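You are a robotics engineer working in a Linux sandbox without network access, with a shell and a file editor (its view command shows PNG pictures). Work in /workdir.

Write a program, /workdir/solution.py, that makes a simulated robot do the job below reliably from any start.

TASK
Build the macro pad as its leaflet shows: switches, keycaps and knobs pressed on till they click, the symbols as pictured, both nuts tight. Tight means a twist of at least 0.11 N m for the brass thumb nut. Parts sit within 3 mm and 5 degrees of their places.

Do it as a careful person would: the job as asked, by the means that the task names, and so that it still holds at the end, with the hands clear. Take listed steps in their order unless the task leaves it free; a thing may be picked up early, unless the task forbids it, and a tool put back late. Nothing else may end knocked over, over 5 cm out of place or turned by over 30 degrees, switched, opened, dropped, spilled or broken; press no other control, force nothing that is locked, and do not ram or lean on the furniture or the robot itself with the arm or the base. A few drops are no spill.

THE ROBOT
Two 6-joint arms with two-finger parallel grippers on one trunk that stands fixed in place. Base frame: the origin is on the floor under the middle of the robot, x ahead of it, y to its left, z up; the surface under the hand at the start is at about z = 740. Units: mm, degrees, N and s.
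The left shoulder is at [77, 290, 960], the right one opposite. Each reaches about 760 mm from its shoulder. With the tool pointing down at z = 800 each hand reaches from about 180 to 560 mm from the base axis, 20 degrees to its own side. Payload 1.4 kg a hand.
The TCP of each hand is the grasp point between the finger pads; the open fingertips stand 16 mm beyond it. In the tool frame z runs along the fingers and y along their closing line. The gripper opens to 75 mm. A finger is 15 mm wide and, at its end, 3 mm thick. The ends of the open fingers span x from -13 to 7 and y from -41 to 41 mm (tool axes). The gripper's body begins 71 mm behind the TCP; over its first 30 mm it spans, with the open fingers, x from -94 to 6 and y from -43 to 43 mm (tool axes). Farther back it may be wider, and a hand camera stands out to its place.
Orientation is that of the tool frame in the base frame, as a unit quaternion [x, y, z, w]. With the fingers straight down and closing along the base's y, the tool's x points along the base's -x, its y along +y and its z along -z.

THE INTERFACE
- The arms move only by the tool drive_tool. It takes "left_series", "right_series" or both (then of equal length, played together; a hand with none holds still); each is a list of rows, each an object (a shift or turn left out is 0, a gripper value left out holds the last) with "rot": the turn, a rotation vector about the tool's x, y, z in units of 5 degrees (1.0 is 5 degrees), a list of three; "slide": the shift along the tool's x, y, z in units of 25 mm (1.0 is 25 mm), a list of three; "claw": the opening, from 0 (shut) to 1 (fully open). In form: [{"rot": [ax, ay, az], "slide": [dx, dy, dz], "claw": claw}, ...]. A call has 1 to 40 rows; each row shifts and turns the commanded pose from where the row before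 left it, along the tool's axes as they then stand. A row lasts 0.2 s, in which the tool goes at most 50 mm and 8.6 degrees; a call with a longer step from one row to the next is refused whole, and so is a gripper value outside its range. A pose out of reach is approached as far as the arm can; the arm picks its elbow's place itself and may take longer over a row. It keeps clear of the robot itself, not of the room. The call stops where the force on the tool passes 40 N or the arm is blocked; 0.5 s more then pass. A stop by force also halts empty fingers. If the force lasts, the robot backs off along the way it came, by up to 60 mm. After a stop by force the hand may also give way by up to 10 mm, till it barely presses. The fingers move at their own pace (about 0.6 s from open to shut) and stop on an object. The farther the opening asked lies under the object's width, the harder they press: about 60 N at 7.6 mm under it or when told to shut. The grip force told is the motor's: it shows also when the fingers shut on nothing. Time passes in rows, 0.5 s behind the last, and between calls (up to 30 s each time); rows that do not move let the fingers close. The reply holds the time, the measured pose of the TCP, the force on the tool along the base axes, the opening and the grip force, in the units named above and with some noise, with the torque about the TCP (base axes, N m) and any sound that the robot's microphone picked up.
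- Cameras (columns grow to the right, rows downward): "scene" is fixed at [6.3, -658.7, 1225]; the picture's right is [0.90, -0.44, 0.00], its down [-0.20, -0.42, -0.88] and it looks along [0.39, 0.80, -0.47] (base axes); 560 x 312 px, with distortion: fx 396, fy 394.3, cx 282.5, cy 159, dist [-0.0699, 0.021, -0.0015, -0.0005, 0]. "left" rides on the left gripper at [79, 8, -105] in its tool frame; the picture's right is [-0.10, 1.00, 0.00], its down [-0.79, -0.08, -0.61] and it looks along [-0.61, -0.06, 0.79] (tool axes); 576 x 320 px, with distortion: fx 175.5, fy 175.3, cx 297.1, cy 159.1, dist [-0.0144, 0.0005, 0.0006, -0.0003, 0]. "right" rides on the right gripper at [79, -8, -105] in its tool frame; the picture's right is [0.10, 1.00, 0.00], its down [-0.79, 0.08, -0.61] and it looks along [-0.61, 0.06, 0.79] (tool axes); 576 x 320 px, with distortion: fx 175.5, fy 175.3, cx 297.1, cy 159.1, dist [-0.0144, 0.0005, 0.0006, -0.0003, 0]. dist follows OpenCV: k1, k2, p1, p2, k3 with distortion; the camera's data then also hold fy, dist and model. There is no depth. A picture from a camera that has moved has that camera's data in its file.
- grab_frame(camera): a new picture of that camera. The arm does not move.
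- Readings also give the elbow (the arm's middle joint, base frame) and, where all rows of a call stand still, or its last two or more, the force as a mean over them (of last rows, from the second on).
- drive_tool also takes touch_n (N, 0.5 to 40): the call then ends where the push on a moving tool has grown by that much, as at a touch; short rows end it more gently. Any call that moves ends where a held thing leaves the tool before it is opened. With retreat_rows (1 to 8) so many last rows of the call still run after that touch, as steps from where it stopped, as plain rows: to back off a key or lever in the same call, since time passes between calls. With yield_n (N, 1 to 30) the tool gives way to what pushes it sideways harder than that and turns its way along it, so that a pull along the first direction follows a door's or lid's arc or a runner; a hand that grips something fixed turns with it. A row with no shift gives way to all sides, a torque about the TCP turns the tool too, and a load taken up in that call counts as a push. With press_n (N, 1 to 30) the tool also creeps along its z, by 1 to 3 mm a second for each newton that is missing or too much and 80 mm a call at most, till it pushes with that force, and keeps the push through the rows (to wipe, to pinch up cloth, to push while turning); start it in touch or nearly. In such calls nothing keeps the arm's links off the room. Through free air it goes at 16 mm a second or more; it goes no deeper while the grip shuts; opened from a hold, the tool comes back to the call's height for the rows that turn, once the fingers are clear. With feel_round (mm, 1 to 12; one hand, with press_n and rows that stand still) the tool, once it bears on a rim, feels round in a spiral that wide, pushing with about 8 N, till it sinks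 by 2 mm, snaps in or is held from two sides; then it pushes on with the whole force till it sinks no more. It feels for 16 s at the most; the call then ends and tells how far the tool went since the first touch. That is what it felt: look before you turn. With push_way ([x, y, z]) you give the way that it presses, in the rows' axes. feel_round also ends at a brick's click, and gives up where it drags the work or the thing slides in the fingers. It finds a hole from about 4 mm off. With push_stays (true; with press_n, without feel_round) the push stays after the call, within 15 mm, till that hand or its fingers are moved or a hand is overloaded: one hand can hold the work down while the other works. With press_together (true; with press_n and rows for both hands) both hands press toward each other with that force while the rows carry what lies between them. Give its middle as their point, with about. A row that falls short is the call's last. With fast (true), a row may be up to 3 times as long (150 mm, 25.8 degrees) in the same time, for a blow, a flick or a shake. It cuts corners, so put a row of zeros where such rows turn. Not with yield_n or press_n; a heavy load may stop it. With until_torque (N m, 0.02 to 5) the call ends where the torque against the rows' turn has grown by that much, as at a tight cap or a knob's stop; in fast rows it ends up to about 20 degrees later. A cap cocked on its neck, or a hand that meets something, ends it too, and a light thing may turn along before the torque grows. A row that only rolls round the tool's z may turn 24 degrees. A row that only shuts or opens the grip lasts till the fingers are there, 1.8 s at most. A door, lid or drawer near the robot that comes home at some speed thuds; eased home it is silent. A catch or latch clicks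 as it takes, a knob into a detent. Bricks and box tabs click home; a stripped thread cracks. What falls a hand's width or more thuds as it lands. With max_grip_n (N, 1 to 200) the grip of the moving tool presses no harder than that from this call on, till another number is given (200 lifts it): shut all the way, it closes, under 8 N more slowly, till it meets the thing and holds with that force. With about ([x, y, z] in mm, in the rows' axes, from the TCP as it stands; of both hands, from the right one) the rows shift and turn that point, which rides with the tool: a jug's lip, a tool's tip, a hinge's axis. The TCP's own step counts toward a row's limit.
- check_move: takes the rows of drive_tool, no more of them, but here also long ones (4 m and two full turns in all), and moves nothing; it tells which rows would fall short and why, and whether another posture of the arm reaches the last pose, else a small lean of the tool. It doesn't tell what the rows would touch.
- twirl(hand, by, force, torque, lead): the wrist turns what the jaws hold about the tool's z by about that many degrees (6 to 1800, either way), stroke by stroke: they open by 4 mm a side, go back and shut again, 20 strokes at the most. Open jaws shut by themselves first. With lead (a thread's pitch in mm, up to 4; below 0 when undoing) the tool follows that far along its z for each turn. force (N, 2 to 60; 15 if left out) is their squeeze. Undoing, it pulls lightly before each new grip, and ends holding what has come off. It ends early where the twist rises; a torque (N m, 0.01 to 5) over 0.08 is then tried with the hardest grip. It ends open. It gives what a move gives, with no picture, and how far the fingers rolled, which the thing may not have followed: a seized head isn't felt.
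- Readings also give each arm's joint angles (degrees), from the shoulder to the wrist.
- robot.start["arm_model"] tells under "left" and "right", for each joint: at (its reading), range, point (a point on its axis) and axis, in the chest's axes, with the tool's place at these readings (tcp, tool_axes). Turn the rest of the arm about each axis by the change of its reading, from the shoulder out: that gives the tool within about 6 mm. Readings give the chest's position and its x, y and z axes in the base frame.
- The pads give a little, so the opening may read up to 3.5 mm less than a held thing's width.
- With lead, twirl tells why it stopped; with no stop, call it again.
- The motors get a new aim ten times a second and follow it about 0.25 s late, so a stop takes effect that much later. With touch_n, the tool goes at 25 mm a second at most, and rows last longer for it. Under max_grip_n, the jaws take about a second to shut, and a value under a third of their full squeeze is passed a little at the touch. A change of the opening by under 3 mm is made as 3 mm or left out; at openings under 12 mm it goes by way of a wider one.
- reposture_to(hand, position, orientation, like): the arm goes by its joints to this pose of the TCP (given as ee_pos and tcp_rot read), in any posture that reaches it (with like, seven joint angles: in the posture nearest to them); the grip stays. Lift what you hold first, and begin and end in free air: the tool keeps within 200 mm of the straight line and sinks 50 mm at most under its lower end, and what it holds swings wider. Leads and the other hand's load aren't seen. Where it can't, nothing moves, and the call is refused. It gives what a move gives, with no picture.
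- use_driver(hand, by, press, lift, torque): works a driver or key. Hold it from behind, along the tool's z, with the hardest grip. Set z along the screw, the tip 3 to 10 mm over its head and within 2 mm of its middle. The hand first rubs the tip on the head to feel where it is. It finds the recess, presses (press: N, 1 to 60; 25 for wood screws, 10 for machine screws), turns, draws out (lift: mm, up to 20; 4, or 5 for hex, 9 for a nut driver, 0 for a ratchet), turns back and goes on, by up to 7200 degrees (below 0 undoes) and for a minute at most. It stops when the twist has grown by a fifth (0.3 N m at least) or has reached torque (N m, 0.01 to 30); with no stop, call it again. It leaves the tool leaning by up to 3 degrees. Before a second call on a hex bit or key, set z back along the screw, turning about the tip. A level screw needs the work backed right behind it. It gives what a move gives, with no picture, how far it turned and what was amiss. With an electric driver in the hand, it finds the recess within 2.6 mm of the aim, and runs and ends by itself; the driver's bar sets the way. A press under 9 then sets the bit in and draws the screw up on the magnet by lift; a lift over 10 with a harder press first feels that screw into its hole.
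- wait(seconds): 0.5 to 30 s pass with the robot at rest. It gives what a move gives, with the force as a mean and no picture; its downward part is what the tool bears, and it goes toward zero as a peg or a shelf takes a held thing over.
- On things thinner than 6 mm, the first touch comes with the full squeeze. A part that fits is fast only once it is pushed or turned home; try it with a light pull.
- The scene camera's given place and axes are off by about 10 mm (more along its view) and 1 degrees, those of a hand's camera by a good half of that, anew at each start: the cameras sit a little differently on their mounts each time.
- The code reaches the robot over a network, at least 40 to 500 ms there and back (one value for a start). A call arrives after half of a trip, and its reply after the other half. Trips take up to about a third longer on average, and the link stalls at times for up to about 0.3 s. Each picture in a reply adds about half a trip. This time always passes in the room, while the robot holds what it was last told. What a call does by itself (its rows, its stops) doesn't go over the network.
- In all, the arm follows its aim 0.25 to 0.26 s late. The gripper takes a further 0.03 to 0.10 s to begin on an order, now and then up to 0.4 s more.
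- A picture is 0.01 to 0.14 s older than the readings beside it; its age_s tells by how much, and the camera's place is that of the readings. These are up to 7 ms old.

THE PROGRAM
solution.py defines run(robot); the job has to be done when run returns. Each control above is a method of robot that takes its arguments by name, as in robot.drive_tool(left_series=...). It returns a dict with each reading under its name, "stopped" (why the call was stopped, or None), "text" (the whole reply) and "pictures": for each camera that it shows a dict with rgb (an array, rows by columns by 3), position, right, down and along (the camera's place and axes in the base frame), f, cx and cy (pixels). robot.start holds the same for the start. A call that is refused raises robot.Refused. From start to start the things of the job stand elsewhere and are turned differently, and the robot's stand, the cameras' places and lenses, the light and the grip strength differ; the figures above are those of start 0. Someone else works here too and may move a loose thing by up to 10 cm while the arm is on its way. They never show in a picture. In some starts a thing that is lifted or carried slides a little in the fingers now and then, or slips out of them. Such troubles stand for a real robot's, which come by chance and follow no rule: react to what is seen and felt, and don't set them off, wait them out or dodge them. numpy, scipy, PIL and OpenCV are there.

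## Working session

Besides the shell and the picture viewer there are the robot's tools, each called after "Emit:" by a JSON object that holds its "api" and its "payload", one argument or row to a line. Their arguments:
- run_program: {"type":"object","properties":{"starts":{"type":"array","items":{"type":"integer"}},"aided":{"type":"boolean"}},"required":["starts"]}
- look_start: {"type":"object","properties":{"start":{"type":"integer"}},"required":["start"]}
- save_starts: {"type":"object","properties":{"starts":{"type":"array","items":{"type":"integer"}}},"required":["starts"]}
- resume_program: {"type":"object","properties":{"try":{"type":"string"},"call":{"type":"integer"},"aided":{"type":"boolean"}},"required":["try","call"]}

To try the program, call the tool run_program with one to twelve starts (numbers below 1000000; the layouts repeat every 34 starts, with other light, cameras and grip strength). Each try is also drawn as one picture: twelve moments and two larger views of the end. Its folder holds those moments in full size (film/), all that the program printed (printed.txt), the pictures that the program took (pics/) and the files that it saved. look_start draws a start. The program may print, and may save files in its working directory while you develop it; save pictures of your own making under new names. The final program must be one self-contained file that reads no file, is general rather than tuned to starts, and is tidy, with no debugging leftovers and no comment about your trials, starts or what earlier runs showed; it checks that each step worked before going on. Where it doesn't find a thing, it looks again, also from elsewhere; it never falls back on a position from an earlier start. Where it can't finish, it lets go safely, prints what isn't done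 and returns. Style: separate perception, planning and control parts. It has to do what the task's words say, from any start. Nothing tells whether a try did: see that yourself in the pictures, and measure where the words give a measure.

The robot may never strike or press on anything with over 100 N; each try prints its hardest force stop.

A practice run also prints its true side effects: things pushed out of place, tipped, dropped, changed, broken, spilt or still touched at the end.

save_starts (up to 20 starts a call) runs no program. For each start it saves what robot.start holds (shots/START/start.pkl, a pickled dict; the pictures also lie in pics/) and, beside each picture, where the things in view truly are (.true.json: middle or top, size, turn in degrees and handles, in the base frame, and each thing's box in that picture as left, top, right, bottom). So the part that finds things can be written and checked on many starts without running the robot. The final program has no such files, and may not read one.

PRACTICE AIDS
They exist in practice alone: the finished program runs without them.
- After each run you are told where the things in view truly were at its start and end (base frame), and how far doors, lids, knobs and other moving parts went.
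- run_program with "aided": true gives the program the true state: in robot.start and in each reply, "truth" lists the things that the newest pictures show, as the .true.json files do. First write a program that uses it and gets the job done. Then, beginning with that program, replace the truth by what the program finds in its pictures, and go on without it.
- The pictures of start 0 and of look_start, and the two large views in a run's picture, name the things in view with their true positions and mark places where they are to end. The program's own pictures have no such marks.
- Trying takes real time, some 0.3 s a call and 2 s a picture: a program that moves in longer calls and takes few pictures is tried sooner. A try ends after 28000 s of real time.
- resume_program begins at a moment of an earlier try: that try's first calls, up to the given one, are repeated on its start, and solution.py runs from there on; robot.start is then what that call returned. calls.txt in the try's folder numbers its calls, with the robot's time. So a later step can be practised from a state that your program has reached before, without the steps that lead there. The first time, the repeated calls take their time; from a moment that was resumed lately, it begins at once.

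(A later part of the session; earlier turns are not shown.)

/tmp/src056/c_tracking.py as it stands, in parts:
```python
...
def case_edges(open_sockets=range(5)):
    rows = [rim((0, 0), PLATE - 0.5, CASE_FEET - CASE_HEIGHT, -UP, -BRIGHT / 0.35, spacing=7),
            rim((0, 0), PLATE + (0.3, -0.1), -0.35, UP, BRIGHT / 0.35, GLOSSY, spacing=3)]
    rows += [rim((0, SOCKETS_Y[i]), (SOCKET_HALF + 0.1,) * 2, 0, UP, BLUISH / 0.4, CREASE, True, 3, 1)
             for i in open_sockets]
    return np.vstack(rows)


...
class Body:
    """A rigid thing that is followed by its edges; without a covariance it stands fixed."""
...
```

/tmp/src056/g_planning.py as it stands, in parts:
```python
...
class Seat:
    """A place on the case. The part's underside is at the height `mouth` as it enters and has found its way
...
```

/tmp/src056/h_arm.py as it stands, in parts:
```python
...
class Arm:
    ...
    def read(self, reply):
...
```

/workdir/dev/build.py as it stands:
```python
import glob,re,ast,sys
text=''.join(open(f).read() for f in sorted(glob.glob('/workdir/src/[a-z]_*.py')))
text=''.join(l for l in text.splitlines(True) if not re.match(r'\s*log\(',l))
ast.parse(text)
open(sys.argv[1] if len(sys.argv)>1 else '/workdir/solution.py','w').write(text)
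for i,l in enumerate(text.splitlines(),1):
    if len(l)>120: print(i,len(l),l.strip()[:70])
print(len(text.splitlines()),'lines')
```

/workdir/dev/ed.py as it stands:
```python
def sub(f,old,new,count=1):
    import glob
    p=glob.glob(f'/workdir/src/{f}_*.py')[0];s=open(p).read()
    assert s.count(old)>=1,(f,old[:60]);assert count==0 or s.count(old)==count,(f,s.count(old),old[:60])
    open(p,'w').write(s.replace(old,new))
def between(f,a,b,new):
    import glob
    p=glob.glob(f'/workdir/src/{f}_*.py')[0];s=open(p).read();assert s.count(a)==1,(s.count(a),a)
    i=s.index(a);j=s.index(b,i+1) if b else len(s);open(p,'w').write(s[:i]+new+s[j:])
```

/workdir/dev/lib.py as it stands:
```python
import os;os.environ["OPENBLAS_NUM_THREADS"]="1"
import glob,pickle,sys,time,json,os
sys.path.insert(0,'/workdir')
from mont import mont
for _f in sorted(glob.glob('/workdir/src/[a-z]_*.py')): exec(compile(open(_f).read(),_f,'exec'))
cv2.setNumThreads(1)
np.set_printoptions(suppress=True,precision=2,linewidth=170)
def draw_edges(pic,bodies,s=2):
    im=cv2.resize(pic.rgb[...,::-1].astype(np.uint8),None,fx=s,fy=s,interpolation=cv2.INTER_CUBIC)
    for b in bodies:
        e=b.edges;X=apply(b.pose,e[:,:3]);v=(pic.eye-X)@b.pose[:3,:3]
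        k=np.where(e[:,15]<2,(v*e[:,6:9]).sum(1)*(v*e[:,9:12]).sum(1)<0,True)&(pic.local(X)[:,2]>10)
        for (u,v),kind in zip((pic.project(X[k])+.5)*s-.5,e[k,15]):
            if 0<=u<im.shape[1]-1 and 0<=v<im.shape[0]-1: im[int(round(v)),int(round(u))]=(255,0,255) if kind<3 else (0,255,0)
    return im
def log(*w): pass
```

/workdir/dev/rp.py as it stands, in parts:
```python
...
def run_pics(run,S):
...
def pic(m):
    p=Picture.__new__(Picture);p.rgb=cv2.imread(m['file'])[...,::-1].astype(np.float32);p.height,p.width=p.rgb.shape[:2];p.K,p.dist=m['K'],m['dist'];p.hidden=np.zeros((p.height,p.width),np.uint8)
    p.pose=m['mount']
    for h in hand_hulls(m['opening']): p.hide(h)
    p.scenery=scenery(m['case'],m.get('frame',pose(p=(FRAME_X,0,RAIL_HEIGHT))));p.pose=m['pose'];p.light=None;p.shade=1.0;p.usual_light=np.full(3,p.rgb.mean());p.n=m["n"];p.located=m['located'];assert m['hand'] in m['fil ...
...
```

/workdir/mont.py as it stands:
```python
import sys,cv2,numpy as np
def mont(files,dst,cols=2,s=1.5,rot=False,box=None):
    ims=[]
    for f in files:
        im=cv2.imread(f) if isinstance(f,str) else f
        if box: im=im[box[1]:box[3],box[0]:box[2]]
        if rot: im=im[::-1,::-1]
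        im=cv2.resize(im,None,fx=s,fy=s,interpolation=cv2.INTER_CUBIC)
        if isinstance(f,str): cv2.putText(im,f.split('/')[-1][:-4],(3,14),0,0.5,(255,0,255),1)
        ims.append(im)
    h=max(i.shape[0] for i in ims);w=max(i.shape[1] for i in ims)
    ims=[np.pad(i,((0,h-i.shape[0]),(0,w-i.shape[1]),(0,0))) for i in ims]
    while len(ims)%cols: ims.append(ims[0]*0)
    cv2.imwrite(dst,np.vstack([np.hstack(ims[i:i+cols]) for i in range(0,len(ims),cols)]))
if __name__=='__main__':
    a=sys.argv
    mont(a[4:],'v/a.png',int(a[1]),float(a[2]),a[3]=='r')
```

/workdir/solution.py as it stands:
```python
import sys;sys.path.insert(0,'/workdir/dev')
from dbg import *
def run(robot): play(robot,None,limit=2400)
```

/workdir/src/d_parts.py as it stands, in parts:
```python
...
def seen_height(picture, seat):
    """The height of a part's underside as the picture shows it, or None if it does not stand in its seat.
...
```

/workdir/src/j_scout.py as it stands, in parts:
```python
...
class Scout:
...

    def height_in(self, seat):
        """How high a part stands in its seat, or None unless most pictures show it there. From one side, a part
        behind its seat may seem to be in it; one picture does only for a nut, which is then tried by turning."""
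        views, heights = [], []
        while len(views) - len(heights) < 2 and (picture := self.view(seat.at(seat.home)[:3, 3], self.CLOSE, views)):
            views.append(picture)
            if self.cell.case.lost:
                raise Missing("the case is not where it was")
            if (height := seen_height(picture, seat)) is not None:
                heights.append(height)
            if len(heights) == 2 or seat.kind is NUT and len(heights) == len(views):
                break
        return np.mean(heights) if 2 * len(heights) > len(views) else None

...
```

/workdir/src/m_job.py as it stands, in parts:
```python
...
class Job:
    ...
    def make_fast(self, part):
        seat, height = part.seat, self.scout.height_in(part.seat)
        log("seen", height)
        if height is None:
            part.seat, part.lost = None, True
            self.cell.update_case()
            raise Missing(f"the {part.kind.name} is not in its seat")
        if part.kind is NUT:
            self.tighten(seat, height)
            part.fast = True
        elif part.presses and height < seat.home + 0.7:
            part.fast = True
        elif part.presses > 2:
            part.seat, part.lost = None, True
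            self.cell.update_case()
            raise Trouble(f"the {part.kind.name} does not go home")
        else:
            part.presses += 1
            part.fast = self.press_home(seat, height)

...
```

```bash
cd /workdir/dev; export OMP_NUM_THREADS=1 OPENBLAS_NUM_THREADS=1; cat > e_.py <<'E'
from ed import *
sub('j','''    def height_in(self, seat):
        """How high a part stands in its seat, or None unless most pictures show it there. From one side, a part
        behind its seat may seem to be in it; one picture does only for a nut, which is then tried by turning."""
''','''    def height_in(self, seat, twice):
        """How high a part stands in its seat, or None unless most pictures show it there. From one side, a part
        behind its seat may seem to be in it: to be sure, it has to be seen `twice`."""
''')
sub('j','''seat.kind is NUT and len(heights) == len(views):''','''len(heights) == len(views) and not twice:''')
sub('m','''self.scout.height_in(part.seat)''','''self.scout.height_in(part.seat, part.presses > 0 or part.kind in KEYCAPS)''')
E
python e_.py; grep -n "presses" ../src/*.py; cat > q4.py <<'E'
from rp import *
import lib
M=run_pics(56,324)
def sh(n,kind,y,filled=True):
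    m=M[n];p=pic(m);p.shade=1.0;case=Body(case_edges(),m['case']);return seen_height(p,Seat(case,kind,y))
for n in (1231,1236,1238,1241,1244,1246,1252): print(n,'white',sh(n,KEYCAPS[0],SOCKETS_Y[0]),'green',sh(n,KEYCAPS[1],SOCKETS_Y[1]),'red',sh(n,KEYCAPS[2],SOCKETS_Y[2]),'nut',sh(n,NUT,max(STUDS_Y)))
print(SOCKETS_Y,[k.name for k in KEYCAPS])
E
python q4.py; grep -h " seen " ../runs/05[0-6]_start*/log.txt | awk '{print $3}' | grep -v None | sort -n | awk '{a[NR]=$1} END{print a[1],a[2],a[3],a[4],a[5],a[10],NR}'; grep -h " seen [0-9]" ../runs/05[0-6]_start*/log.txt | grep -v nut | cut -c1-80 | head -20
```

```text
../src/g_planning.py:56:        self.seat, self.fast, self.lost, self.presses = None, False, False, 0
../src/k_skills.py:297:        self.part.seat, self.part.lost, self.part.presses = self.seat, False, 0
../src/m_job.py:148:        seat, height = part.seat, self.scout.height_in(part.seat, part.presses > 0 or part.kind in KEYCAPS)
../src/m_job.py:157:        elif part.presses and height < seat.home + 0.7:
../src/m_job.py:159:        elif part.presses > 2:
../src/m_job.py:164:            part.presses += 1
1231 white 9.39560715378395 green 7.999994854171952 red None nut 7.191891643641508
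1236 white None green 7.752245696576793 red 7.957887573224532 nut 7.004674921513143
1238 white None green 7.4234318345159025 red 7.61752524673911 nut 6.94925422206585
1241 white None green 7.7707729471485685 red 7.62506675894662 nut 6.296603466749314
1244 white None green 8.004933153014914 red 7.856496659804861 nut 6.5323425048097405
1246 white None green 7.412271404302832 red 7.811333789782868 nut 6.987662927964461
1252 white None green 7.680887529859405 red None nut 6.794832678091584
[82.1  63.05 44.   24.95  5.9 ] ['white keycap', 'green keycap', 'red keycap', 'blue keycap', 'yellow keycap']
-5.75 -5.36 -5.30 -5.19 -5.18 -4.94 143
1231 seen 9.40 <green [16 62 33] y-91 t0> case[15.4 -0.2]-0.0
1252 seen 4.96 <green [16 62 33] y-91 t0> case[15.3 -0.1]-0.0
```

```bash
cd /workdir/dev; export OMP_NUM_THREADS=1 OPENBLAS_NUM_THREADS=1; cat lint.py; python build.py; python lint.py ../solution.py; cp ../solution.py /tmp/sol057.py; grep -n "log(\|print(\|open(\|truth\|pickle" ../solution.py | grep -v "np.log("; sed -n 1,45p ../solution.py; python - <<'E'
import ast,re
src=open('/workdir/solution.py').read();t=ast.parse(src)
for f in ast.walk(t):
    if isinstance(f,ast.FunctionDef):
        st={n.id for n in ast.walk(f) if isinstance(n,ast.Name) and isinstance(n.ctx,ast.Store)}
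        ld={n.id for n in ast.walk(f) if isinstance(n,ast.Name) and isinstance(n.ctx,ast.Load)}
        u=st-ld-{'_'}
        if u: print(f.name,u)
        a={x.arg for x in f.args.args}-ld-{'self'}
        if a: print(f.name,'args',a)
at={n.attr for n in ast.walk(t) if isinstance(n,ast.Attribute) and isinstance(n.ctx,ast.Store)}-{n.attr for n in ast.walk(t) if isinstance(n,ast.Attribute) and isinstance(n.ctx,ast.Load)}
print(at)
E
```

```text
import ast,sys,collections,re
src=open(sys.argv[1]).read();t=ast.parse(src)
loads=collections.Counter(n.id for n in ast.walk(t) if isinstance(n,ast.Name) and isinstance(n.ctx,ast.Load))
attrs=collections.Counter(n.attr for n in ast.walk(t) if isinstance(n,ast.Attribute) and isinstance(n.ctx,ast.Load))
for n in t.body:
    names=[]
    if isinstance(n,(ast.FunctionDef,ast.ClassDef)): names=[n.name]
    if isinstance(n,ast.Assign): names=[x.id for a in n.targets for x in ast.walk(a) if isinstance(x,ast.Name)]
    if isinstance(n,(ast.Import,ast.ImportFrom)): names=[a.asname or a.name for a in n.names]
    for k in names:
        if not loads[k]: print('unused global',k)
    if isinstance(n,ast.ClassDef):
        for m in n.body:
            ks=[m.name] if isinstance(m,ast.FunctionDef) else [x.id for a in m.targets for x in ast.walk(a) if isinstance(x,ast.Name)] if isinstance(m,ast.Assign) else []
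            for k in ks:
                if not attrs[k] and not k.startswith('__'): print('unused member',n.name,k)
for n in ast.walk(t):
    if isinstance(n,ast.Attribute) and isinstance(n.ctx,ast.Store) and not attrs[n.attr]: print('unused attr',n.attr,n.lineno)
    if isinstance(n,ast.FunctionDef):
        L={x.id for x in ast.walk(n) if isinstance(x,ast.Name) and isinstance(x.ctx,ast.Load)}
        S={x.id for x in ast.walk(n) if isinstance(x,ast.Name) and isinstance(x.ctx,ast.Store)}|{a.arg for a in n.args.args}
        for k in S-L-{'_','self'}: print('unused local',n.name,k,n.lineno)
import builtins
defined=set(dir(builtins))|{x.id for x in ast.walk(t) if isinstance(x,ast.Name) and isinstance(x.ctx,ast.Store)}|{a.arg for x in ast.walk(t) if isinstance(x,ast.arguments) for a in x.args+([x.vararg] if x.vararg else [])+([x.kwarg] if x.kwarg else [])}|{x.name for x in ast.walk(t) if isinstance(x,(ast.FunctionDef,ast.ClassDef,ast.ExceptHandler))}|{a.asname or a.name for x in ast.walk(t) if isinstance(x,(ast.Import,ast.ImportFrom)) for a in x.names}
print('undefined',set(loads)-defined)
3103 lines
undefined set()
3078:                print(f"trying again: {trouble}")
3092:        print("not done: " + ", ".join(name for name, _ in steps) if steps else "the macro pad is built")
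"""Builds the macro pad: five switches, the frame, two thumb nuts, five keycaps and two knobs.

Perception  fits drawn models of the board, the case, the frame and the parts to the hand cameras' pictures,
            and learns from them where the hands truly are.
Planning    chooses views, grips and places where a part is put down to be turned over or gripped anew.
Control     drives the soft arms, feels each part into its seat and checks every step before the next.
"""
from contextlib import suppress
from functools import partial
from itertools import product

import cv2
import numpy as np
from scipy.spatial.transform import Rotation

# =============================================================================
# Geometry
# =============================================================================
UP = np.array([0.0, 0.0, 1.0])
HANDS = ("left", "right")


def unit(v):
    v = np.asarray(v, float)
    return v / np.maximum(np.linalg.norm(v, axis=-1, keepdims=True), 1e-12)


def turn(axis, angle):
    """Rotation matrix about a unit axis, angle in radians."""
    x, y, z = axis
    c, s = np.cos(angle), np.sin(angle)
    k = 1 - c
    return np.array([[c + x * x * k, x * y * k - z * s, x * z * k + y * s],
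                     [y * x * k + z * s, c + y * y * k, y * z * k - x * s],
                     [z * x * k - y * s, z * y * k + x * s, c + z * z * k]])


def exp_rot(w):
    return cv2.Rodrigues(np.asarray(w, float))[0]


def log_rot(R):
    w = 0.5 * np.array([R[2, 1] - R[1, 2], R[0, 2] - R[2, 0], R[1, 0] - R[0, 1]])
    s, c = np.linalg.norm(w), 0.5 * (np.trace(R) - 1)
    if c < -0.99:
warmth args {'_'}
check args {'_'}
set()
```

Emit:
{"api": "run_program", "payload": {
  "starts": [400,401,402,403,404,405,406,407,408,409,410,411]
}}

```text
start 400: the program ran to its end; ended at 2465 s after 1189 calls; force stops 0; side effects: none; picture: runs/057_start400/film.png
truly, at the start (base frame, mm): wooden top frame middle [365.0, -70.0, 765.0], turned -90.0 degrees; key switch middle [530.0, 135.0, 760.0], turned -179.0 degrees; key switch middle [437.0, 256.0, 748.0], turned 172.0 degrees; key switch middle [576.0, 220.0, 748.0], turned 89.0 degrees; key switch middle [374.0, 270.0, 748.0], turned -165.0 degrees; key switch middle [281.0, 5.0, 747.0], turned -85.0 degrees; brass thumb nut middle [291.0, -82.0, 748.0], turned 93.0 degrees; brass thumb nut middle [276.0, 160.0, 747.0], turned 87.0 degrees; white keycap middle [552.0, -90.0, 754.0], turned -56.0 degrees; green keycap middle [266.0, -223.0, 746.0], turned -13.0 degrees; red keycap middle [283.0, -401.0, 746.0], turned 95.0 degrees; blue keycap middle [416.0, -388.0, 749.0], turned 107.0 degrees; yellow keycap middle [357.0, -285.0, 758.0], turned -158.0 degrees; encoder knob middle [281.0, 39.0, 748.0], turned 43.0 degrees; encoder knob middle [448.0, -317.0, 760.0], turned 22.0 degrees; macro pad board middle [425.0, -70.0, 751.0], turned -90.0 degrees
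truly, at the end (base frame, mm): wooden top frame middle [451.0, -72.0, 775.0], turned -90.0 degrees; key switch middle [451.0, -47.0, 774.0], turned 90.0 degrees; key switch middle [451.0, 10.0, 774.0], turned 180.0 degrees; key switch middle [451.0, -66.0, 774.0], turned -180.0 degrees; brass thumb nut middle [451.0, -190.0, 785.0], turned -173.0 degrees; brass thumb nut middle [451.0, 46.0, 785.0], turned 28.0 degrees; white keycap middle [451.0, 10.0, 785.0], turned -90.0 degrees; green keycap middle [451.0, -9.0, 785.0], turned -90.0 degrees; red keycap middle [451.0, -28.0, 785.0], turned -89.0 degrees; blue keycap middle [451.0, -47.0, 785.0], turned -90.0 degrees; yellow keycap middle [451.0, -66.0, 785.0], turned -90.0 degrees; encoder knob middle [451.0, -106.0, 787.0], turned -108.0 degrees; encoder knob middle [451.0, -146.0, 787.0], turned 49.0 degrees
trying again: the white keycap does not lie well in the fingers
the macro pad is built

start 401: the program ran to its end; ended at 2386 s after 1292 calls; force stops 0; side effects: none; picture: runs/057_start401/film.png
truly, at the start (base frame, mm): wooden top frame middle [415.0, 80.0, 765.0], turned -90.0 degrees; key switch middle [368.0, 298.0, 760.0], turned 0.0 degrees; key switch middle [380.0, 336.0, 760.0], turned -91.0 degrees; key switch middle [592.0, 300.0, 760.0], turned 178.0 degrees; key switch middle [638.0, 68.0, 748.0], turned 127.0 degrees; key switch middle [631.0, 139.0, 748.0], turned -117.0 degrees; brass thumb nut middle [376.0, 255.0, 759.0], turned -173.0 degrees; brass thumb nut middle [586.0, 376.0, 759.0], turned -77.0 degrees; white keycap middle [311.0, -61.0, 746.0], turned 3.0 degrees; green keycap middle [314.0, 98.0, 746.0], turned 113.0 degrees; red keycap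 middle [631.0, -246.0, 746.0], turned 64.0 degrees; blue keycap middle [633.0, -141.0, 746.0], turned 135.0 degrees; yellow keycap middle [370.0, -212.0, 758.0], turned -13.0 degrees; encoder knob middle [617.0, -56.0, 751.0], turned 97.0 degrees; encoder knob middle [465.0, -137.0, 760.0], turned 34.0 degrees; macro pad board middle [475.0, 80.0, 751.0], turned -90.0 degrees
truly, at the end (base frame, mm): wooden top frame middle [494.0, 79.0, 775.0], turned -92.0 degrees; brass thumb nut middle [499.0, 197.0, 785.0], turned 155.0 degrees; brass thumb nut middle [489.0, -39.0, 785.0], turned -130.0 degrees; white keycap middle [498.0, 161.0, 785.0], turned -93.0 degrees; green keycap middle [497.0, 142.0, 785.0], turned -92.0 degrees; red keycap middle [496.0, 123.0, 785.0], turned -92.0 degrees; blue keycap middle [495.0, 104.0, 785.0], turned -93.0 degrees; yellow keycap middle [495.0, 85.0, 785.0], turned -92.0 degrees; encoder knob middle [491.0, 5.0, 787.0], turned 171.0 degrees; encoder knob middle [493.0, 45.0, 787.0], turned 150.0 degrees
trying again: the switch does not go in
trying again: the yellow keycap has slid to the fingers' edge, where it may turn
trying again: something has slipped out of the fingers
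the macro pad is built

start 402: the program ran to its end; ended at 2437 s after 1419 calls; force stops 0; side effects: none; picture: runs/057_start402/film.png
truly, at the start (base frame, mm): wooden top frame middle [415.0, 130.0, 765.0], turned -90.0 degrees; key switch middle [478.0, 56.0, 760.0], turned -99.0 degrees; key switch middle [589.0, 47.0, 760.0], turned -155.0 degrees; key switch middle [644.0, 90.0, 748.0], turned -109.0 degrees; key switch middle [381.0, 322.0, 760.0], turned -116.0 degrees; key switch middle [396.0, 396.0, 760.0], turned 165.0 degrees; brass thumb nut middle [311.0, 195.0, 747.0], turned 106.0 degrees; brass thumb nut middle [319.0, 277.0, 747.0], turned 135.0 degrees; white keycap middle [508.0, -29.0, 758.0], turned 36.0 degrees; green keycap middle [317.0, 90.0, 746.0], turned -31.0 degrees; red keycap middle [597.0, -204.0, 746.0], turned 51.0 degrees; blue keycap middle [366.0, -124.0, 758.0], turned 121.0 degrees; yellow keycap middle [321.0, -198.0, 746.0], turned -168.0 degrees; encoder knob middle [591.0, -2.0, 760.0], turned 71.0 degrees; encoder knob middle [490.0, -145.0, 760.0], turned -58.0 degrees; macro pad board middle [475.0, 130.0, 751.0], turned -90.0 degrees
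truly, at the end (base frame, mm): wooden top frame middle [500.0, 133.0, 775.0], turned -92.0 degrees; brass thumb nut middle [504.0, 250.0, 785.0], turned 105.0 degrees; brass thumb nut middle [496.0, 15.0, 785.0], turned 114.0 degrees; white keycap middle [503.0, 215.0, 785.0], turned -92.0 degrees; green keycap middle [502.0, 195.0, 785.0], turned -92.0 degrees; red keycap middle [501.0, 176.0, 785.0], turned -93.0 degrees; blue keycap middle [501.0, 157.0, 785.0], turned -92.0 degrees; yellow keycap middle [500.0, 138.0, 785.0], turned -92.0 degrees; encoder knob middle [499.0, 98.0, 787.0], turned 84.0 degrees; encoder knob middle [497.0, 59.0, 787.0], turned 1.0 degrees; macro pad board middle [475.0, 130.0, 751.0], turned -90.0 degrees
trying again: the switch does not go in
trying again: the white keycap is not in its seat
the macro pad is built

start 403: the program ran to its end; ended at 1973 s after 1009 calls; force stops 0; side effects: none; picture: runs/057_start403/film.png
truly, at the start (base frame, mm): wooden top frame middle [315.0, -20.0, 765.0], turned -90.0 degrees; key switch middle [533.0, -23.0, 748.0], turned -24.0 degrees; key switch middle [282.0, 264.0, 760.0], turned 175.0 degrees; key switch middle [540.0, 84.0, 748.0], turned -49.0 degrees; key switch middle [323.0, 186.0, 760.0], turned 26.0 degrees; key switch middle [370.0, 335.0, 748.0], turned -65.0 degrees; brass thumb nut middle [520.0, 23.0, 747.0], turned -118.0 degrees; brass thumb nut middle [535.0, 195.0, 747.0], turned -150.0 degrees; white keycap middle [541.0, -172.0, 746.0], turned -102.0 degrees; green keycap middle [475.0, -204.0, 758.0], turned -45.0 degrees; red keycap middle [208.0, -336.0, 746.0], turned 175.0 degrees; blue keycap middle [552.0, -258.0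, 746.0], turned -128.0 degrees; yellow keycap middle [396.0, -314.0, 758.0], turned -158.0 degrees; encoder knob middle [257.0, -200.0, 760.0], turned -180.0 degrees; encoder knob middle [480.0, -356.0, 748.0], turned 165.0 degrees; macro pad board middle [375.0, -20.0, 751.0], turned -90.0 degrees
truly, at the end (base frame, mm): wooden top frame middle [433.0, -20.0, 775.0], turned -90.0 degrees; brass thumb nut middle [434.0, -138.0, 785.0], turned 134.0 degrees; brass thumb nut middle [433.0, 98.0, 785.0], turned 168.0 degrees; white keycap middle [433.0, 62.0, 785.0], turned -90.0 degrees; green keycap middle [433.0, 43.0, 785.0], turned -88.0 degrees; red keycap middle [433.0, 24.0, 785.0], turned -89.0 degrees; blue keycap middle [433.0, 5.0, 785.0], turned -90.0 degrees; yellow keycap middle [433.0, -14.0, 785.0], turned -90.0 degrees; encoder knob middle [433.0, -94.0, 787.0], turned -165.0 degrees; encoder knob middle [433.0, -54.0, 787.0], turned -150.0 degrees
the macro pad is built

start 404: the program ran to its end; ended at 2430 s after 1046 calls; force stops 0; side effects: none; picture: runs/057_start404/film.png
truly, at the start (base frame, mm): wooden top frame middle [315.0, -20.0, 765.0], turned -90.0 degrees; key switch middle [370.0, 273.0, 760.0], turned -159.0 degrees; key switch middle [531.0, -106.0, 748.0], turned 36.0 degrees; key switch middle [403.0, 243.0, 760.0], turned -149.0 degrees; key switch middle [229.0, 19.0, 747.0], turned 70.0 degrees; key switch middle [518.0, 316.0, 748.0], turned 107.0 degrees; brass thumb nut middle [513.0, 12.0, 747.0], turned 127.0 degrees; brass thumb nut middle [236.0, 233.0, 747.0], turned -164.0 degrees; white keycap middle [546.0, -162.0, 746.0], turned 171.0 degrees; green keycap middle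 [236.0, -30.0, 749.0], turned 109.0 degrees; red keycap middle [404.0, -232.0, 758.0], turned 140.0 degrees; blue keycap middle [260.0, -232.0, 758.0], turned -46.0 degrees; yellow keycap middle [369.0, -255.0, 758.0], turned 180.0 degrees; encoder knob middle [372.0, -105.0, 760.0], turned 33.0 degrees; encoder knob middle [484.0, -312.0, 760.0], turned 172.0 degrees; macro pad case middle [430.0, -20.0, 770.0], turned -90.0 degrees
truly, at the end (base frame, mm): wooden top frame middle [434.0, -21.0, 775.0], turned -90.0 degrees; key switch middle [435.0, 62.0, 774.0], turned 180.0 degrees; key switch middle [435.0, 5.0, 774.0], turned 179.0 degrees; key switch middle [435.0, 43.0, 774.0], turned 180.0 degrees; key switch middle [434.0, -14.0, 774.0], turned 0.0 degrees; brass thumb nut middle [435.0, 98.0, 785.0], turned 23.0 degrees; brass thumb nut middle [434.0, -138.0, 785.0], turned 12.0 degrees; white keycap middle [435.0, 62.0, 785.0], turned -91.0 degrees; green keycap middle [435.0, 43.0, 785.0], turned -90.0 degrees; red keycap middle [435.0, 24.0, 785.0], turned -91.0 degrees; blue keycap middle [435.0, 5.0, 785.0], turned -91.0 degrees; yellow keycap middle [434.0, -14.0, 785.0], turned -91.0 degrees; encoder knob middle [434.0, -54.0, 787.0], turned -12.0 degrees; encoder knob middle [434.0, -94.0, 787.0], turned -141.0 degrees
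the macro pad is built

start 405: the program ran to its end; ended at 2403 s after 1211 calls; force stops 0; side effects: none; picture: runs/057_start405/film.png
truly, at the start (base frame, mm): wooden top frame middle [315.0, 30.0, 765.0], turned -90.0 degrees; key switch middle [397.0, 351.0, 748.0], turned -9.0 degrees; key switch middle [500.0, 346.0, 748.0], turned -167.0 degrees; key switch middle [377.0, 384.0, 748.0], turned 140.0 degrees; key switch middle [427.0, 220.0, 760.0], turned 37.0 degrees; key switch middle [485.0, 397.0, 748.0], turned -98.0 degrees; brass thumb nut middle [516.0, 36.0, 747.0], turned -38.0 degrees; brass thumb nut middle [244.0, 312.0, 747.0], turned -48.0 degrees; white keycap middle [576.0, 62.0, 746.0], turned -138.0 degrees; green keycap middle [543.0, -64.0, 746.0], turned 51.0 degrees; red keycap middle [292.0, -315.0, 746.0], turned -177.0 degrees; blue keycap middle [352.0, -189.0, 758.0], turned -172.0 degrees; yellow keycap middle [521.0, -310.0, 746.0], turned 31.0 degrees; encoder knob middle [506.0, 84.0, 748.0], turned 13.0 degrees; encoder knob middle [449.0, -289.0, 751.0], turned 3.0 degrees; macro pad board middle [375.0, 30.0, 751.0], turned -90.0 degrees
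truly, at the end (base frame, mm): wooden top frame middle [434.0, 30.0, 775.0], turned -89.0 degrees; key switch middle [434.0, 93.0, 774.0], turned -89.0 degrees; key switch middle [435.0, 35.0, 774.0], turned -179.0 degrees; key switch middle [434.0, 74.0, 774.0], turned 91.0 degrees; key switch middle [433.0, 112.0, 774.0], turned 1.0 degrees; key switch middle [434.0, 55.0, 774.0], turned -179.0 degrees; brass thumb nut middle [433.0, 148.0, 785.0], turned 96.0 degrees; brass thumb nut middle [436.0, -88.0, 785.0], turned -23.0 degrees; white keycap middle [433.0, 112.0, 785.0], turned -90.0 degrees; green keycap middle [434.0, 93.0, 785.0], turned -88.0 degrees; red keycap middle [434.0, 74.0, 785.0], turned -90.0 degrees; blue keycap middle [434.0, 55.0, 785.0], turned -89.0 degrees; yellow keycap middle [435.0, 35.0, 785.0], turned -89.0 degrees; encoder knob middle [435.0, -4.0, 787.0], turned -121.0 degrees; encoder knob middle [436.0, -44.0, 787.0], turned 113.0 degrees
the macro pad is built

start 406: the program ran to its end; ended at 2560 s after 1190 calls; force stops 0; side effects: none; picture: runs/057_start406/film.png
truly, at the start (base frame, mm): wooden top frame middle [315.0, -20.0, 765.0], turned -90.0 degrees; key switch middle [472.0, 289.0, 748.0], turned -178.0 degrees; key switch middle [339.0, 318.0, 748.0], turned 90.0 degrees; key switch middle [489.0, 81.0, 760.0], turned 5.0 degrees; key switch middle [281.0, 173.0, 760.0], turned 88.0 degrees; key switch middle [229.0, 124.0, 748.0], turned -63.0 degrees; brass thumb nut middle [320.0, 249.0, 759.0], turned 150.0 degrees; brass thumb nut middle [525.0, -41.0, 747.0], turned -173.0 degrees; white keycap middle [241.0, -109.0, 746.0], turned -169.0 degrees; green keycap middle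 [541.0, -115.0, 746.0], turned 6.0 degrees; red keycap middle [531.0, -334.0, 746.0], turned -121.0 degrees; blue keycap middle [258.0, -266.0, 758.0], turned 35.0 degrees; yellow keycap middle [423.0, -291.0, 758.0], turned 79.0 degrees; encoder knob middle [260.0, -191.0, 760.0], turned -45.0 degrees; encoder knob middle [264.0, -339.0, 748.0], turned 128.0 degrees; macro pad board middle [375.0, -20.0, 751.0], turned -90.0 degrees
truly, at the end (base frame, mm): wooden top frame middle [435.0, -20.0, 775.0], turned -90.0 degrees; key switch middle [434.0, 62.0, 774.0], turned 90.0 degrees; key switch middle [435.0, -14.0, 774.0], turned -179.0 degrees; brass thumb nut middle [434.0, 98.0, 785.0], turned 123.0 degrees; brass thumb nut middle [436.0, -138.0, 785.0], turned -89.0 degrees; white keycap middle [434.0, 62.0, 785.0], turned -89.0 degrees; green keycap middle [434.0, 43.0, 785.0], turned -89.0 degrees; red keycap middle [434.0, 24.0, 785.0], turned -89.0 degrees; blue keycap middle [435.0, 5.0, 785.0], turned -90.0 degrees; yellow keycap middle [435.0, -14.0, 785.0], turned -90.0 degrees; encoder knob middle [435.0, -94.0, 787.0], turned -30.0 degrees; encoder knob middle [435.0, -54.0, 787.0], turned 158.0 degrees
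trying again: the fingers do not get round the nut
the macro pad is built

start 407: the program ran to its end; ended at 2162 s after 1208 calls; force stops 0; side effects: none; picture: runs/057_start407/film.png
truly, at the start (base frame, mm): wooden top frame middle [365.0, -20.0, 765.0], turned -90.0 degrees; key switch middle [531.0, 339.0, 748.0], turned 141.0 degrees; key switch middle [261.0, -72.0, 747.0], turned 34.0 degrees; key switch middle [579.0, 146.0, 748.0], turned 114.0 degrees; key switch middle [343.0, 290.0, 748.0], turned -3.0 degrees; key switch middle [568.0, 50.0, 748.0], turned 147.0 degrees; brass thumb nut middle [290.0, 152.0, 747.0], turned -94.0 degrees; brass thumb nut middle [569.0, 187.0, 747.0], turned 159.0 degrees; white keycap middle [361.0, -210.0, 758.0], turned -128.0 degrees; green keycap middle [532.0, -226.0, 758.0], turned -155.0 degrees; red keycap middle [526.0, -347.0, 746.0], turned -99.0 degrees; blue keycap middle [282.0, -234.0, 746.0], turned -48.0 degrees; yellow keycap middle [639.0, -386.0, 746.0], turned 19.0 degrees; encoder knob middle [472.0, -230.0, 760.0], turned 101.0 degrees; encoder knob middle [332.0, -252.0, 760.0], turned 102.0 degrees; macro pad board middle [425.0, -20.0, 751.0], turned -90.0 degrees
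truly, at the end (base frame, mm): wooden top frame middle [466.0, -20.0, 775.0], turned -89.0 degrees; key switch middle [465.0, 63.0, 774.0], turned 91.0 degrees; key switch middle [466.0, -14.0, 774.0], turned 1.0 degrees; key switch middle [465.0, 44.0, 774.0], turned 89.0 degrees; key switch middle [466.0, 6.0, 774.0], turned -179.0 degrees; key switch middle [465.0, 25.0, 774.0], turned 91.0 degrees; brass thumb nut middle [468.0, -137.0, 785.0], turned 2.0 degrees; brass thumb nut middle [464.0, 99.0, 785.0], turned 110.0 degrees; white keycap middle [465.0, 63.0, 785.0], turned -88.0 degrees; green keycap middle [465.0, 44.0, 785.0], turned -89.0 degrees; red keycap middle [465.0, 25.0, 785.0], turned -88.0 degrees; blue keycap middle [466.0, 6.0, 785.0], turned -88.0 degrees; yellow keycap middle [466.0, -14.0, 785.0], turned -90.0 degrees; encoder knob middle [467.0, -93.0, 787.0], turned 116.0 degrees; encoder knob middle [467.0, -53.0, 787.0], turned 133.0 degrees
the macro pad is built

start 408: the program ran to its end; ended at 2104 s after 1103 calls; force stops 0; side effects: none; picture: runs/057_start408/film.png
truly, at the start (base frame, mm): wooden top frame middle [365.0, 30.0, 765.0], turned -90.0 degrees; key switch middle [409.0, 356.0, 748.0], turned 29.0 degrees; key switch middle [577.0, -19.0, 748.0], turned -131.0 degrees; key switch middle [542.0, 119.0, 760.0], turned -9.0 degrees; key switch middle [537.0, 192.0, 760.0], turned -103.0 degrees; key switch middle [522.0, 368.0, 748.0], turned 133.0 degrees; brass thumb nut middle [575.0, 39.0, 747.0], turned 72.0 degrees; brass thumb nut middle [441.0, 193.0, 759.0], turned 87.0 degrees; white keycap middle [528.0, -151.0, 758.0], turned 97.0 degrees; green keycap middle [287.0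, 132.0, 746.0], turned -126.0 degrees; red keycap middle [413.0, -262.0, 758.0], turned -76.0 degrees; blue keycap middle [319.0, -263.0, 758.0], turned 172.0 degrees; yellow keycap middle [415.0, -212.0, 758.0], turned 95.0 degrees; encoder knob middle [292.0, -8.0, 748.0], turned 4.0 degrees; encoder knob middle [474.0, -260.0, 760.0], turned -106.0 degrees; macro pad board middle [425.0, 30.0, 751.0], turned -90.0 degrees
truly, at the end (base frame, mm): wooden top frame middle [449.0, 34.0, 775.0], turned -92.0 degrees; key switch middle [451.0, 97.0, 774.0], turned -2.0 degrees; key switch middle [450.0, 40.0, 774.0], turned 179.0 degrees; key switch middle [450.0, 59.0, 774.0], turned 178.0 degrees; key switch middle [452.0, 116.0, 774.0], turned 88.0 degrees; brass thumb nut middle [446.0, -84.0, 785.0], turned -8.0 degrees; brass thumb nut middle [453.0, 152.0, 785.0], turned -66.0 degrees; green keycap middle [451.0, 97.0, 785.0], turned -91.0 degrees; red keycap middle [451.0, 78.0, 785.0], turned -91.0 degrees; blue keycap middle [450.0, 59.0, 785.0], turned -92.0 degrees; yellow keycap middle [450.0, 40.0, 785.0], turned -92.0 degrees; encoder knob middle [447.0, -40.0, 787.0], turned -57.0 degrees; encoder knob middle [448.0, 0.0, 787.0], turned -63.0 degrees
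the macro pad is built

start 409: the program ran to its end; ended at 2046 s after 1000 calls; force stops 0; side effects: none; picture: runs/057_start409/film.png
truly, at the start (base frame, mm): wooden top frame middle [365.0, -70.0, 765.0], turned -90.0 degrees; key switch middle [473.0, 144.0, 760.0], turned -73.0 degrees; key switch middle [534.0, 113.0, 760.0], turned 178.0 degrees; key switch middle [430.0, 96.0, 760.0], turned 94.0 degrees; key switch middle [276.0, -11.0, 748.0], turned -95.0 degrees; key switch middle [462.0, 283.0, 748.0], turned -140.0 degrees; brass thumb nut middle [288.0, 49.0, 748.0], turned -86.0 degrees; brass thumb nut middle [287.0, 113.0, 747.0], turned 12.0 degrees; white keycap middle [588.0, -117.0, 746.0], turned -128.0 degrees; green keycap middle [312.0, -104.0, 758.0], turned -5.0 degrees; red keycap middle [585.0, -400.0, 746.0], turned -94.0 degrees; blue keycap middle [412.0, -363.0, 758.0], turned -8.0 degrees; yellow keycap middle [624.0, -294.0, 746.0], turned 17.0 degrees; encoder knob middle [585.0, -63.0, 748.0], turned -78.0 degrees; encoder knob middle [291.0, -349.0, 748.0], turned -39.0 degrees; macro pad board middle [425.0, -70.0, 751.0], turned -90.0 degrees
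truly, at the end (base frame, mm): wooden top frame middle [447.0, -68.0, 775.0], turned -90.0 degrees; key switch middle [448.0, -23.0, 774.0], turned -90.0 degrees; key switch middle [448.0, -42.0, 774.0], turned 180.0 degrees; key switch middle [449.0, -4.0, 774.0], turned 89.0 degrees; key switch middle [449.0, 15.0, 774.0], turned -91.0 degrees; key switch middle [448.0, -61.0, 774.0], turned 179.0 degrees; brass thumb nut middle [447.0, -185.0, 785.0], turned 21.0 degrees; brass thumb nut middle [449.0, 51.0, 785.0], turned -126.0 degrees; white keycap middle [449.0, 15.0, 785.0], turned -91.0 degrees; green keycap middle [449.0, -4.0, 785.0], turned -91.0 degrees; red keycap middle [448.0, -23.0, 785.0], turned -91.0 degrees; blue keycap middle [412.0, -363.0, 758.0], turned -8.0 degrees; yellow keycap middle [683.0, -284.0, 746.0], turned 18.0 degrees; encoder knob middle [585.0, -63.0, 748.0], turned -78.0 degrees; encoder knob middle [291.0, -349.0, 748.0], turned -39.0 degrees
trying again: the yellow keycap does not lie well in the fingers
trying again: a part cannot be gripped where it lies
trying again: a part cannot be gripped where it lies
trying again: a part cannot be gripped where it lies
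trying again: a part cannot be gripped where it lies
trying again: a part cannot be gripped where it lies
trying again: a part cannot be gripped where it lies
trying again: a part cannot be gripped where it lies
trying again: a part cannot be gripped where it lies
trying again: a part cannot be gripped where it lies
trying again: a part cannot be gripped where it lies
trying again: a part cannot be gripped where it lies
trying again: a part cannot be gripped where it lies
trying again: a part cannot be gripped where it lies
trying again: a part cannot be gripped where it lies
trying again: a part cannot be gripped where it lies
not done: the yellow keycap, the blue keycap, knob 1, knob 2

start 410: the program ran to its end; ended at 2597 s after 1279 calls; force stops 0; side effects: none; picture: runs/057_start410/film.png
truly, at the start (base frame, mm): wooden top frame middle [365.0, -120.0, 765.0], turned -90.0 degrees; key switch middle [554.0, 155.0, 748.0], turned 178.0 degrees; key switch middle [415.0, 42.0, 760.0], turned 57.0 degrees; key switch middle [598.0, -158.0, 748.0], turned -117.0 degrees; key switch middle [363.0, 57.0, 760.0], turned -73.0 degrees; key switch middle [408.0, 177.0, 760.0], turned 150.0 degrees; brass thumb nut middle [287.0, -194.0, 747.0], turned 84.0 degrees; brass thumb nut middle [586.0, 70.0, 747.0], turned -65.0 degrees; white keycap middle [265.0, -101.0, 746.0], turned -113.0 degrees; green keycap middle [427.0, -308.0, 758.0], turned -116.0 degrees; red keycap middle [628.0, -378.0, 746.0], turned 160.0 degrees; blue keycap middle [481.0, -447.0, 746.0], turned 39.0 degrees; yellow keycap middle [282.0, -420.0, 746.0], turned -120.0 degrees; encoder knob middle [295.0, -281.0, 751.0], turned -88.0 degrees; encoder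 knob middle [447.0, -350.0, 760.0], turned -11.0 degrees; macro pad board middle [425.0, -120.0, 751.0], turned -90.0 degrees
truly, at the end (base frame, mm): wooden top frame middle [465.0, -120.0, 775.0], turned -89.0 degrees; key switch middle [464.0, -114.0, 774.0], turned -179.0 degrees; key switch middle [464.0, -57.0, 774.0], turned -180.0 degrees; key switch middle [464.0, -95.0, 774.0], turned -1.0 degrees; key switch middle [464.0, -76.0, 774.0], turned 180.0 degrees; brass thumb nut middle [464.0, -2.0, 785.0], turned -177.0 degrees; brass thumb nut middle [465.0, -238.0, 785.0], turned -61.0 degrees; white keycap middle [464.0, -38.0, 785.0], turned -89.0 degrees; green keycap middle [464.0, -57.0, 785.0], turned -90.0 degrees; red keycap middle [464.0, -76.0, 785.0], turned -89.0 degrees; blue keycap middle [464.0, -95.0, 785.0], turned -90.0 degrees; yellow keycap middle [464.0, -114.0, 785.0], turned -89.0 degrees; encoder knob middle [465.0, -194.0, 787.0], turned -171.0 degrees; encoder knob middle [465.0, -154.0, 787.0], turned 20.0 degrees; macro pad board middle [425.0, -120.0, 751.0], turned -90.0 degrees; macro pad case middle [465.0, -120.0, 770.0], turned -90.0 degrees
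trying again: the knob does not lie well in the fingers
trying again: the knob is not where it was
the macro pad is built

start 411: the program ran to its end; ended at 2255 s after 1161 calls; force stops 0; side effects: none; picture: runs/057_start411/film.png
truly, at the start (base frame, mm): wooden top frame middle [415.0, 30.0, 765.0], turned -90.0 degrees; key switch middle [367.0, 190.0, 760.0], turned -59.0 degrees; key switch middle [319.0, 165.0, 748.0], turned 88.0 degrees; key switch middle [616.0, 208.0, 747.0], turned -78.0 degrees; key switch middle [385.0, 348.0, 748.0], turned 159.0 degrees; key switch middle [366.0, 49.0, 760.0], turned 173.0 degrees; brass thumb nut middle [628.0, 24.0, 747.0], turned -111.0 degrees; brass thumb nut middle [336.0, 0.0, 747.0], turned 164.0 degrees; white keycap middle [583.0, -91.0, 758.0], turned 48.0 degrees; green keycap middle [306.0, -96.0, 746.0], turned -90.0 degrees; red keycap middle [324.0, -281.0, 746.0], turned 7.0 degrees; blue keycap middle [589.0, -264.0, 758.0], turned 142.0 degrees; yellow keycap middle [531.0, -266.0, 758.0], turned -42.0 degrees; encoder knob middle [621.0, -17.0, 748.0], turned 13.0 degrees; encoder knob middle [356.0, -192.0, 760.0], turned -95.0 degrees; macro pad board middle [475.0, 30.0, 751.0], turned -90.0 degrees
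truly, at the end (base frame, mm): wooden top frame middle [498.0, 31.0, 775.0], turned -89.0 degrees; key switch middle [498.0, 37.0, 774.0], turned -89.0 degrees; key switch middle [498.0, 56.0, 774.0], turned 1.0 degrees; brass thumb nut middle [500.0, -87.0, 785.0], turned 116.0 degrees; brass thumb nut middle [497.0, 149.0, 785.0], turned -179.0 degrees; white keycap middle [497.0, 113.0, 785.0], turned -89.0 degrees; green keycap middle [497.0, 94.0, 785.0], turned -89.0 degrees; red keycap middle [498.0, 75.0, 785.0], turned -89.0 degrees; blue keycap middle [498.0, 56.0, 785.0], turned -89.0 degrees; yellow keycap middle [498.0, 37.0, 785.0], turned -88.0 degrees; encoder knob middle [499.0, -43.0, 787.0], turned -91.0 degrees; encoder knob middle [499.0, -3.0, 787.0], turned 115.0 degrees
trying again: the white keycap is not in its seat
the macro pad is built
```

```bash
cd /workdir; cp solution.py /tmp/sol057.py; cp -r src /tmp/src057; cat dev/mp.py; ls runs/057_start408 runs/057_start408/film; ls runs/057_start408/pics | grep png | sort -n | tail -5; grep -n "" runs/057_start409/calls.txt | tail -5 | cut -c1-200; ls runs/057_start409/pics | grep png | sort -n | tail -3
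```

```text
# mp.py run start a-b [x0,y0,x1,y1] [cols] [scale]: montage of raw pictures by call number
import sys,glob,os,cv2,numpy as np
sys.path.insert(0,'/workdir')
from mont import mont
a=sys.argv;d=glob.glob(f'/workdir/runs/{int(a[1]):03d}_start{a[2]}')[0]
F=sorted(glob.glob(d+'/pics/*.png'),key=lambda f:int(os.path.basename(f).split('_')[0]))
ims=[]
box=list(map(int,a[4].split(','))) if len(a)>4 else [0,0,576,320];cols=int(a[5]) if len(a)>5 else 2;s=float(a[6]) if len(a)>6 else 1
for w in a[3].split(','):
  lo,hi=int(w.split('-')[0]),int(w.split('-')[-1])
  for f in F:
    n=int(os.path.basename(f).split('_')[0])
    if lo<=n<=hi:
        im=cv2.imread(f)[box[1]:box[3],box[0]:box[2]];im=cv2.resize(im,None,fx=s,fy=s,interpolation=cv2.INTER_CUBIC)[::-1,::-1].copy()
        cv2.putText(im,os.path.basename(f)[:-4],(2,12),0,.4,(255,0,255),1);ims.append(im)
mont(ims,'/workdir/v/a.png',cols,1)
runs/057_start408:
calls.txt
film
film.png
pics
printed.txt
solution.py

runs/057_start408/film:
00_0s.png
01_49s.png
02_103s.png
03_165s.png
04_294s.png
05_472s.png
06_731s.png
07_952s.png
08_1184s.png
09_1393s.png
10_1734s.png
11_2104s.png
1155_right.png
1157_right.png
1159_right.png
1161_right.png
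1164_right.png
996:996 2032.9 s drive_tool
997:997 2035.5 s drive_tool
998:998 2038.6 s drive_tool
999:999 2041.5 s drive_tool
1000:1000 2046.1 s drive_tool
1041_right.png
1043_right.png
1045_right.png
```

View /workdir/runs/057_start408/film.png

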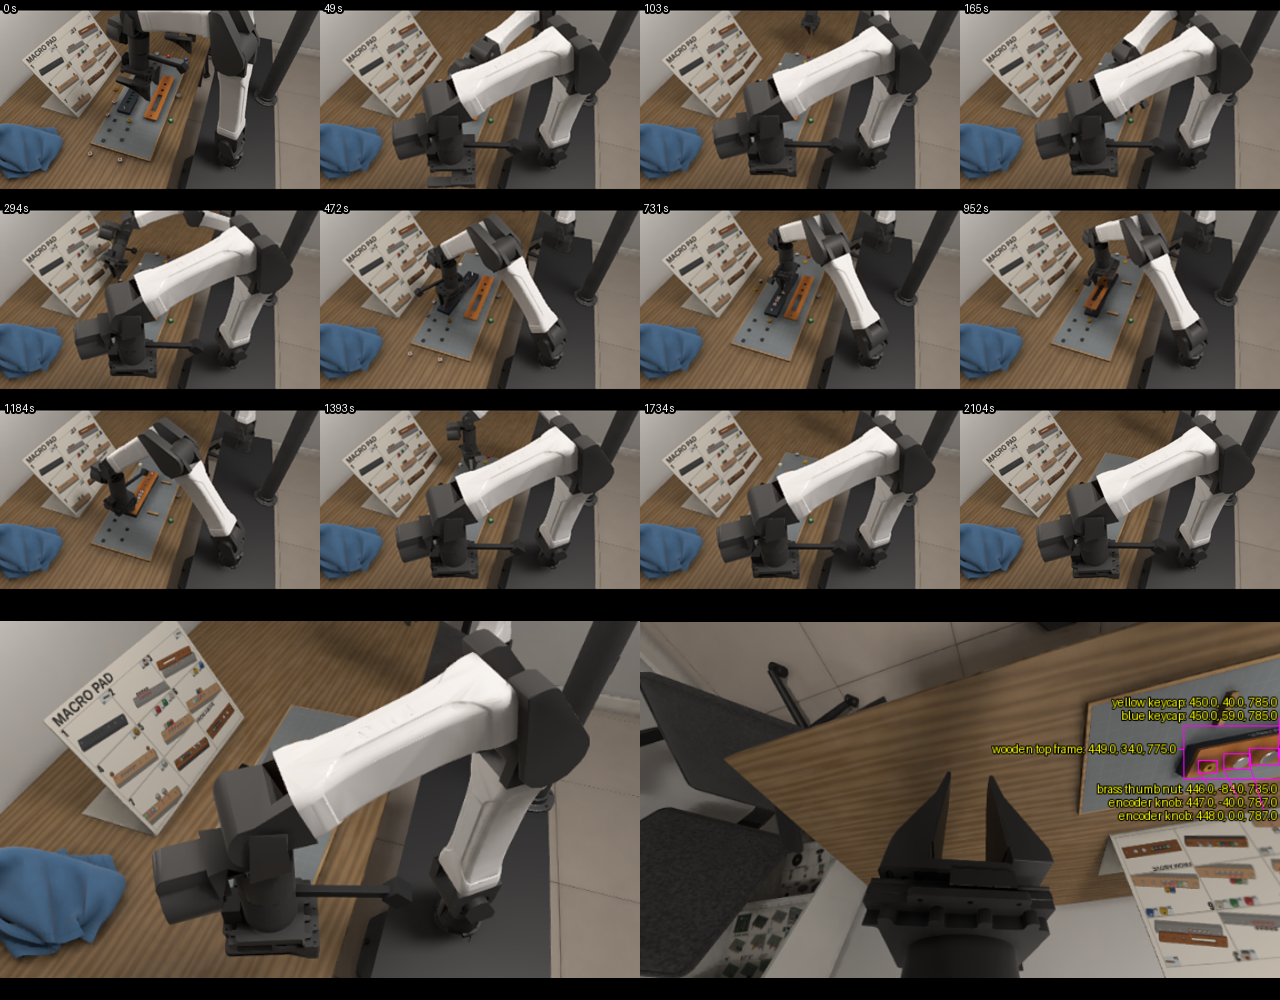

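```bash
cd /workdir/dev; ls ../runs/057_start408/pics | grep png | sort -n | tail -45 | tr '\n' ' '; python mp.py 57 408 1110-1135 0,0,576,320 3 0.72; cp ../v/a.png ../v/b.png; ls ../runs/057_start409/pics | grep png | sort -n | tail -25 | tr '\n' ' '; python mp.py 57 409 985-1045 140,0,440,300 5 0.8; tail -75 ../runs/057_start409/calls.txt | awk '{printf "%s:%s ",$1,substr($4,1,1)}'
```

```text
995_right.png 998_right.png 1003_right.png 1006_right.png 1008_right.png 1013_right.png 1015_right.png 1017_right.png 1019_right.png 1023_right.png 1030_right.png 1040_right.png 1044_right.png 1047_right.png 1049_right.png 1054_right.png 1057_right.png 1059_right.png 1064_right.png 1066_right.png 1068_right.png 1073_right.png 1077_right.png 1086_right.png 1096_right.png 1099_right.png 1101_right.png 1104_right.png 1107_right.png 1109_right.png 1115_right.png 1118_right.png 1122_right.png 1127_right.png 1136_right.png 1139_right.png 1141_right.png 1145_right.png 1148_right.png 1150_right.png 1155_right.png 1157_right.png 1159_right.png 1161_right.png 1164_right.png 954_right.png 963_right.png 966_right.png 975_right.png 978_right.png 980_right.png 983_right.png 986_right.png 988_right.png 993_right.png 995_right.png 997_right.png 999_right.png 1003_right.png 1009_right.png 1015_right.png 1025_right.png 1028_right.png 1033_right.png 1035_right.png 1037_right.png 1039_right.png 1041_right.png 1043_right.png 1045_right.png 926:g 927:d 928:g 929:d 930:d 931:d 932:d 933:g 934:d 935:g 936:d 937:g 938:d 939:g 940:d 941:d 942:d 943:g 944:d 945:d 946:d 947:d 948:d 949:g 950:d 951:d 952:d 953:d 954:g 955:d 956:d 957:d 958:d 959:d 960:d 961:d 962:d 963:d 964:g 965:d 966:d 967:g 968:d 969:d 970:d 971:d 972:g 973:d 974:g 975:d 976:g 977:d 978:g 979:d 980:g 981:d 982:g 983:d 984:g 985:d 986:d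 987:d 988:d 989:d 990:d 991:d 992:d 993:d 994:d 995:d 996:d 997:d 998:d 999:d 1000:d 
```

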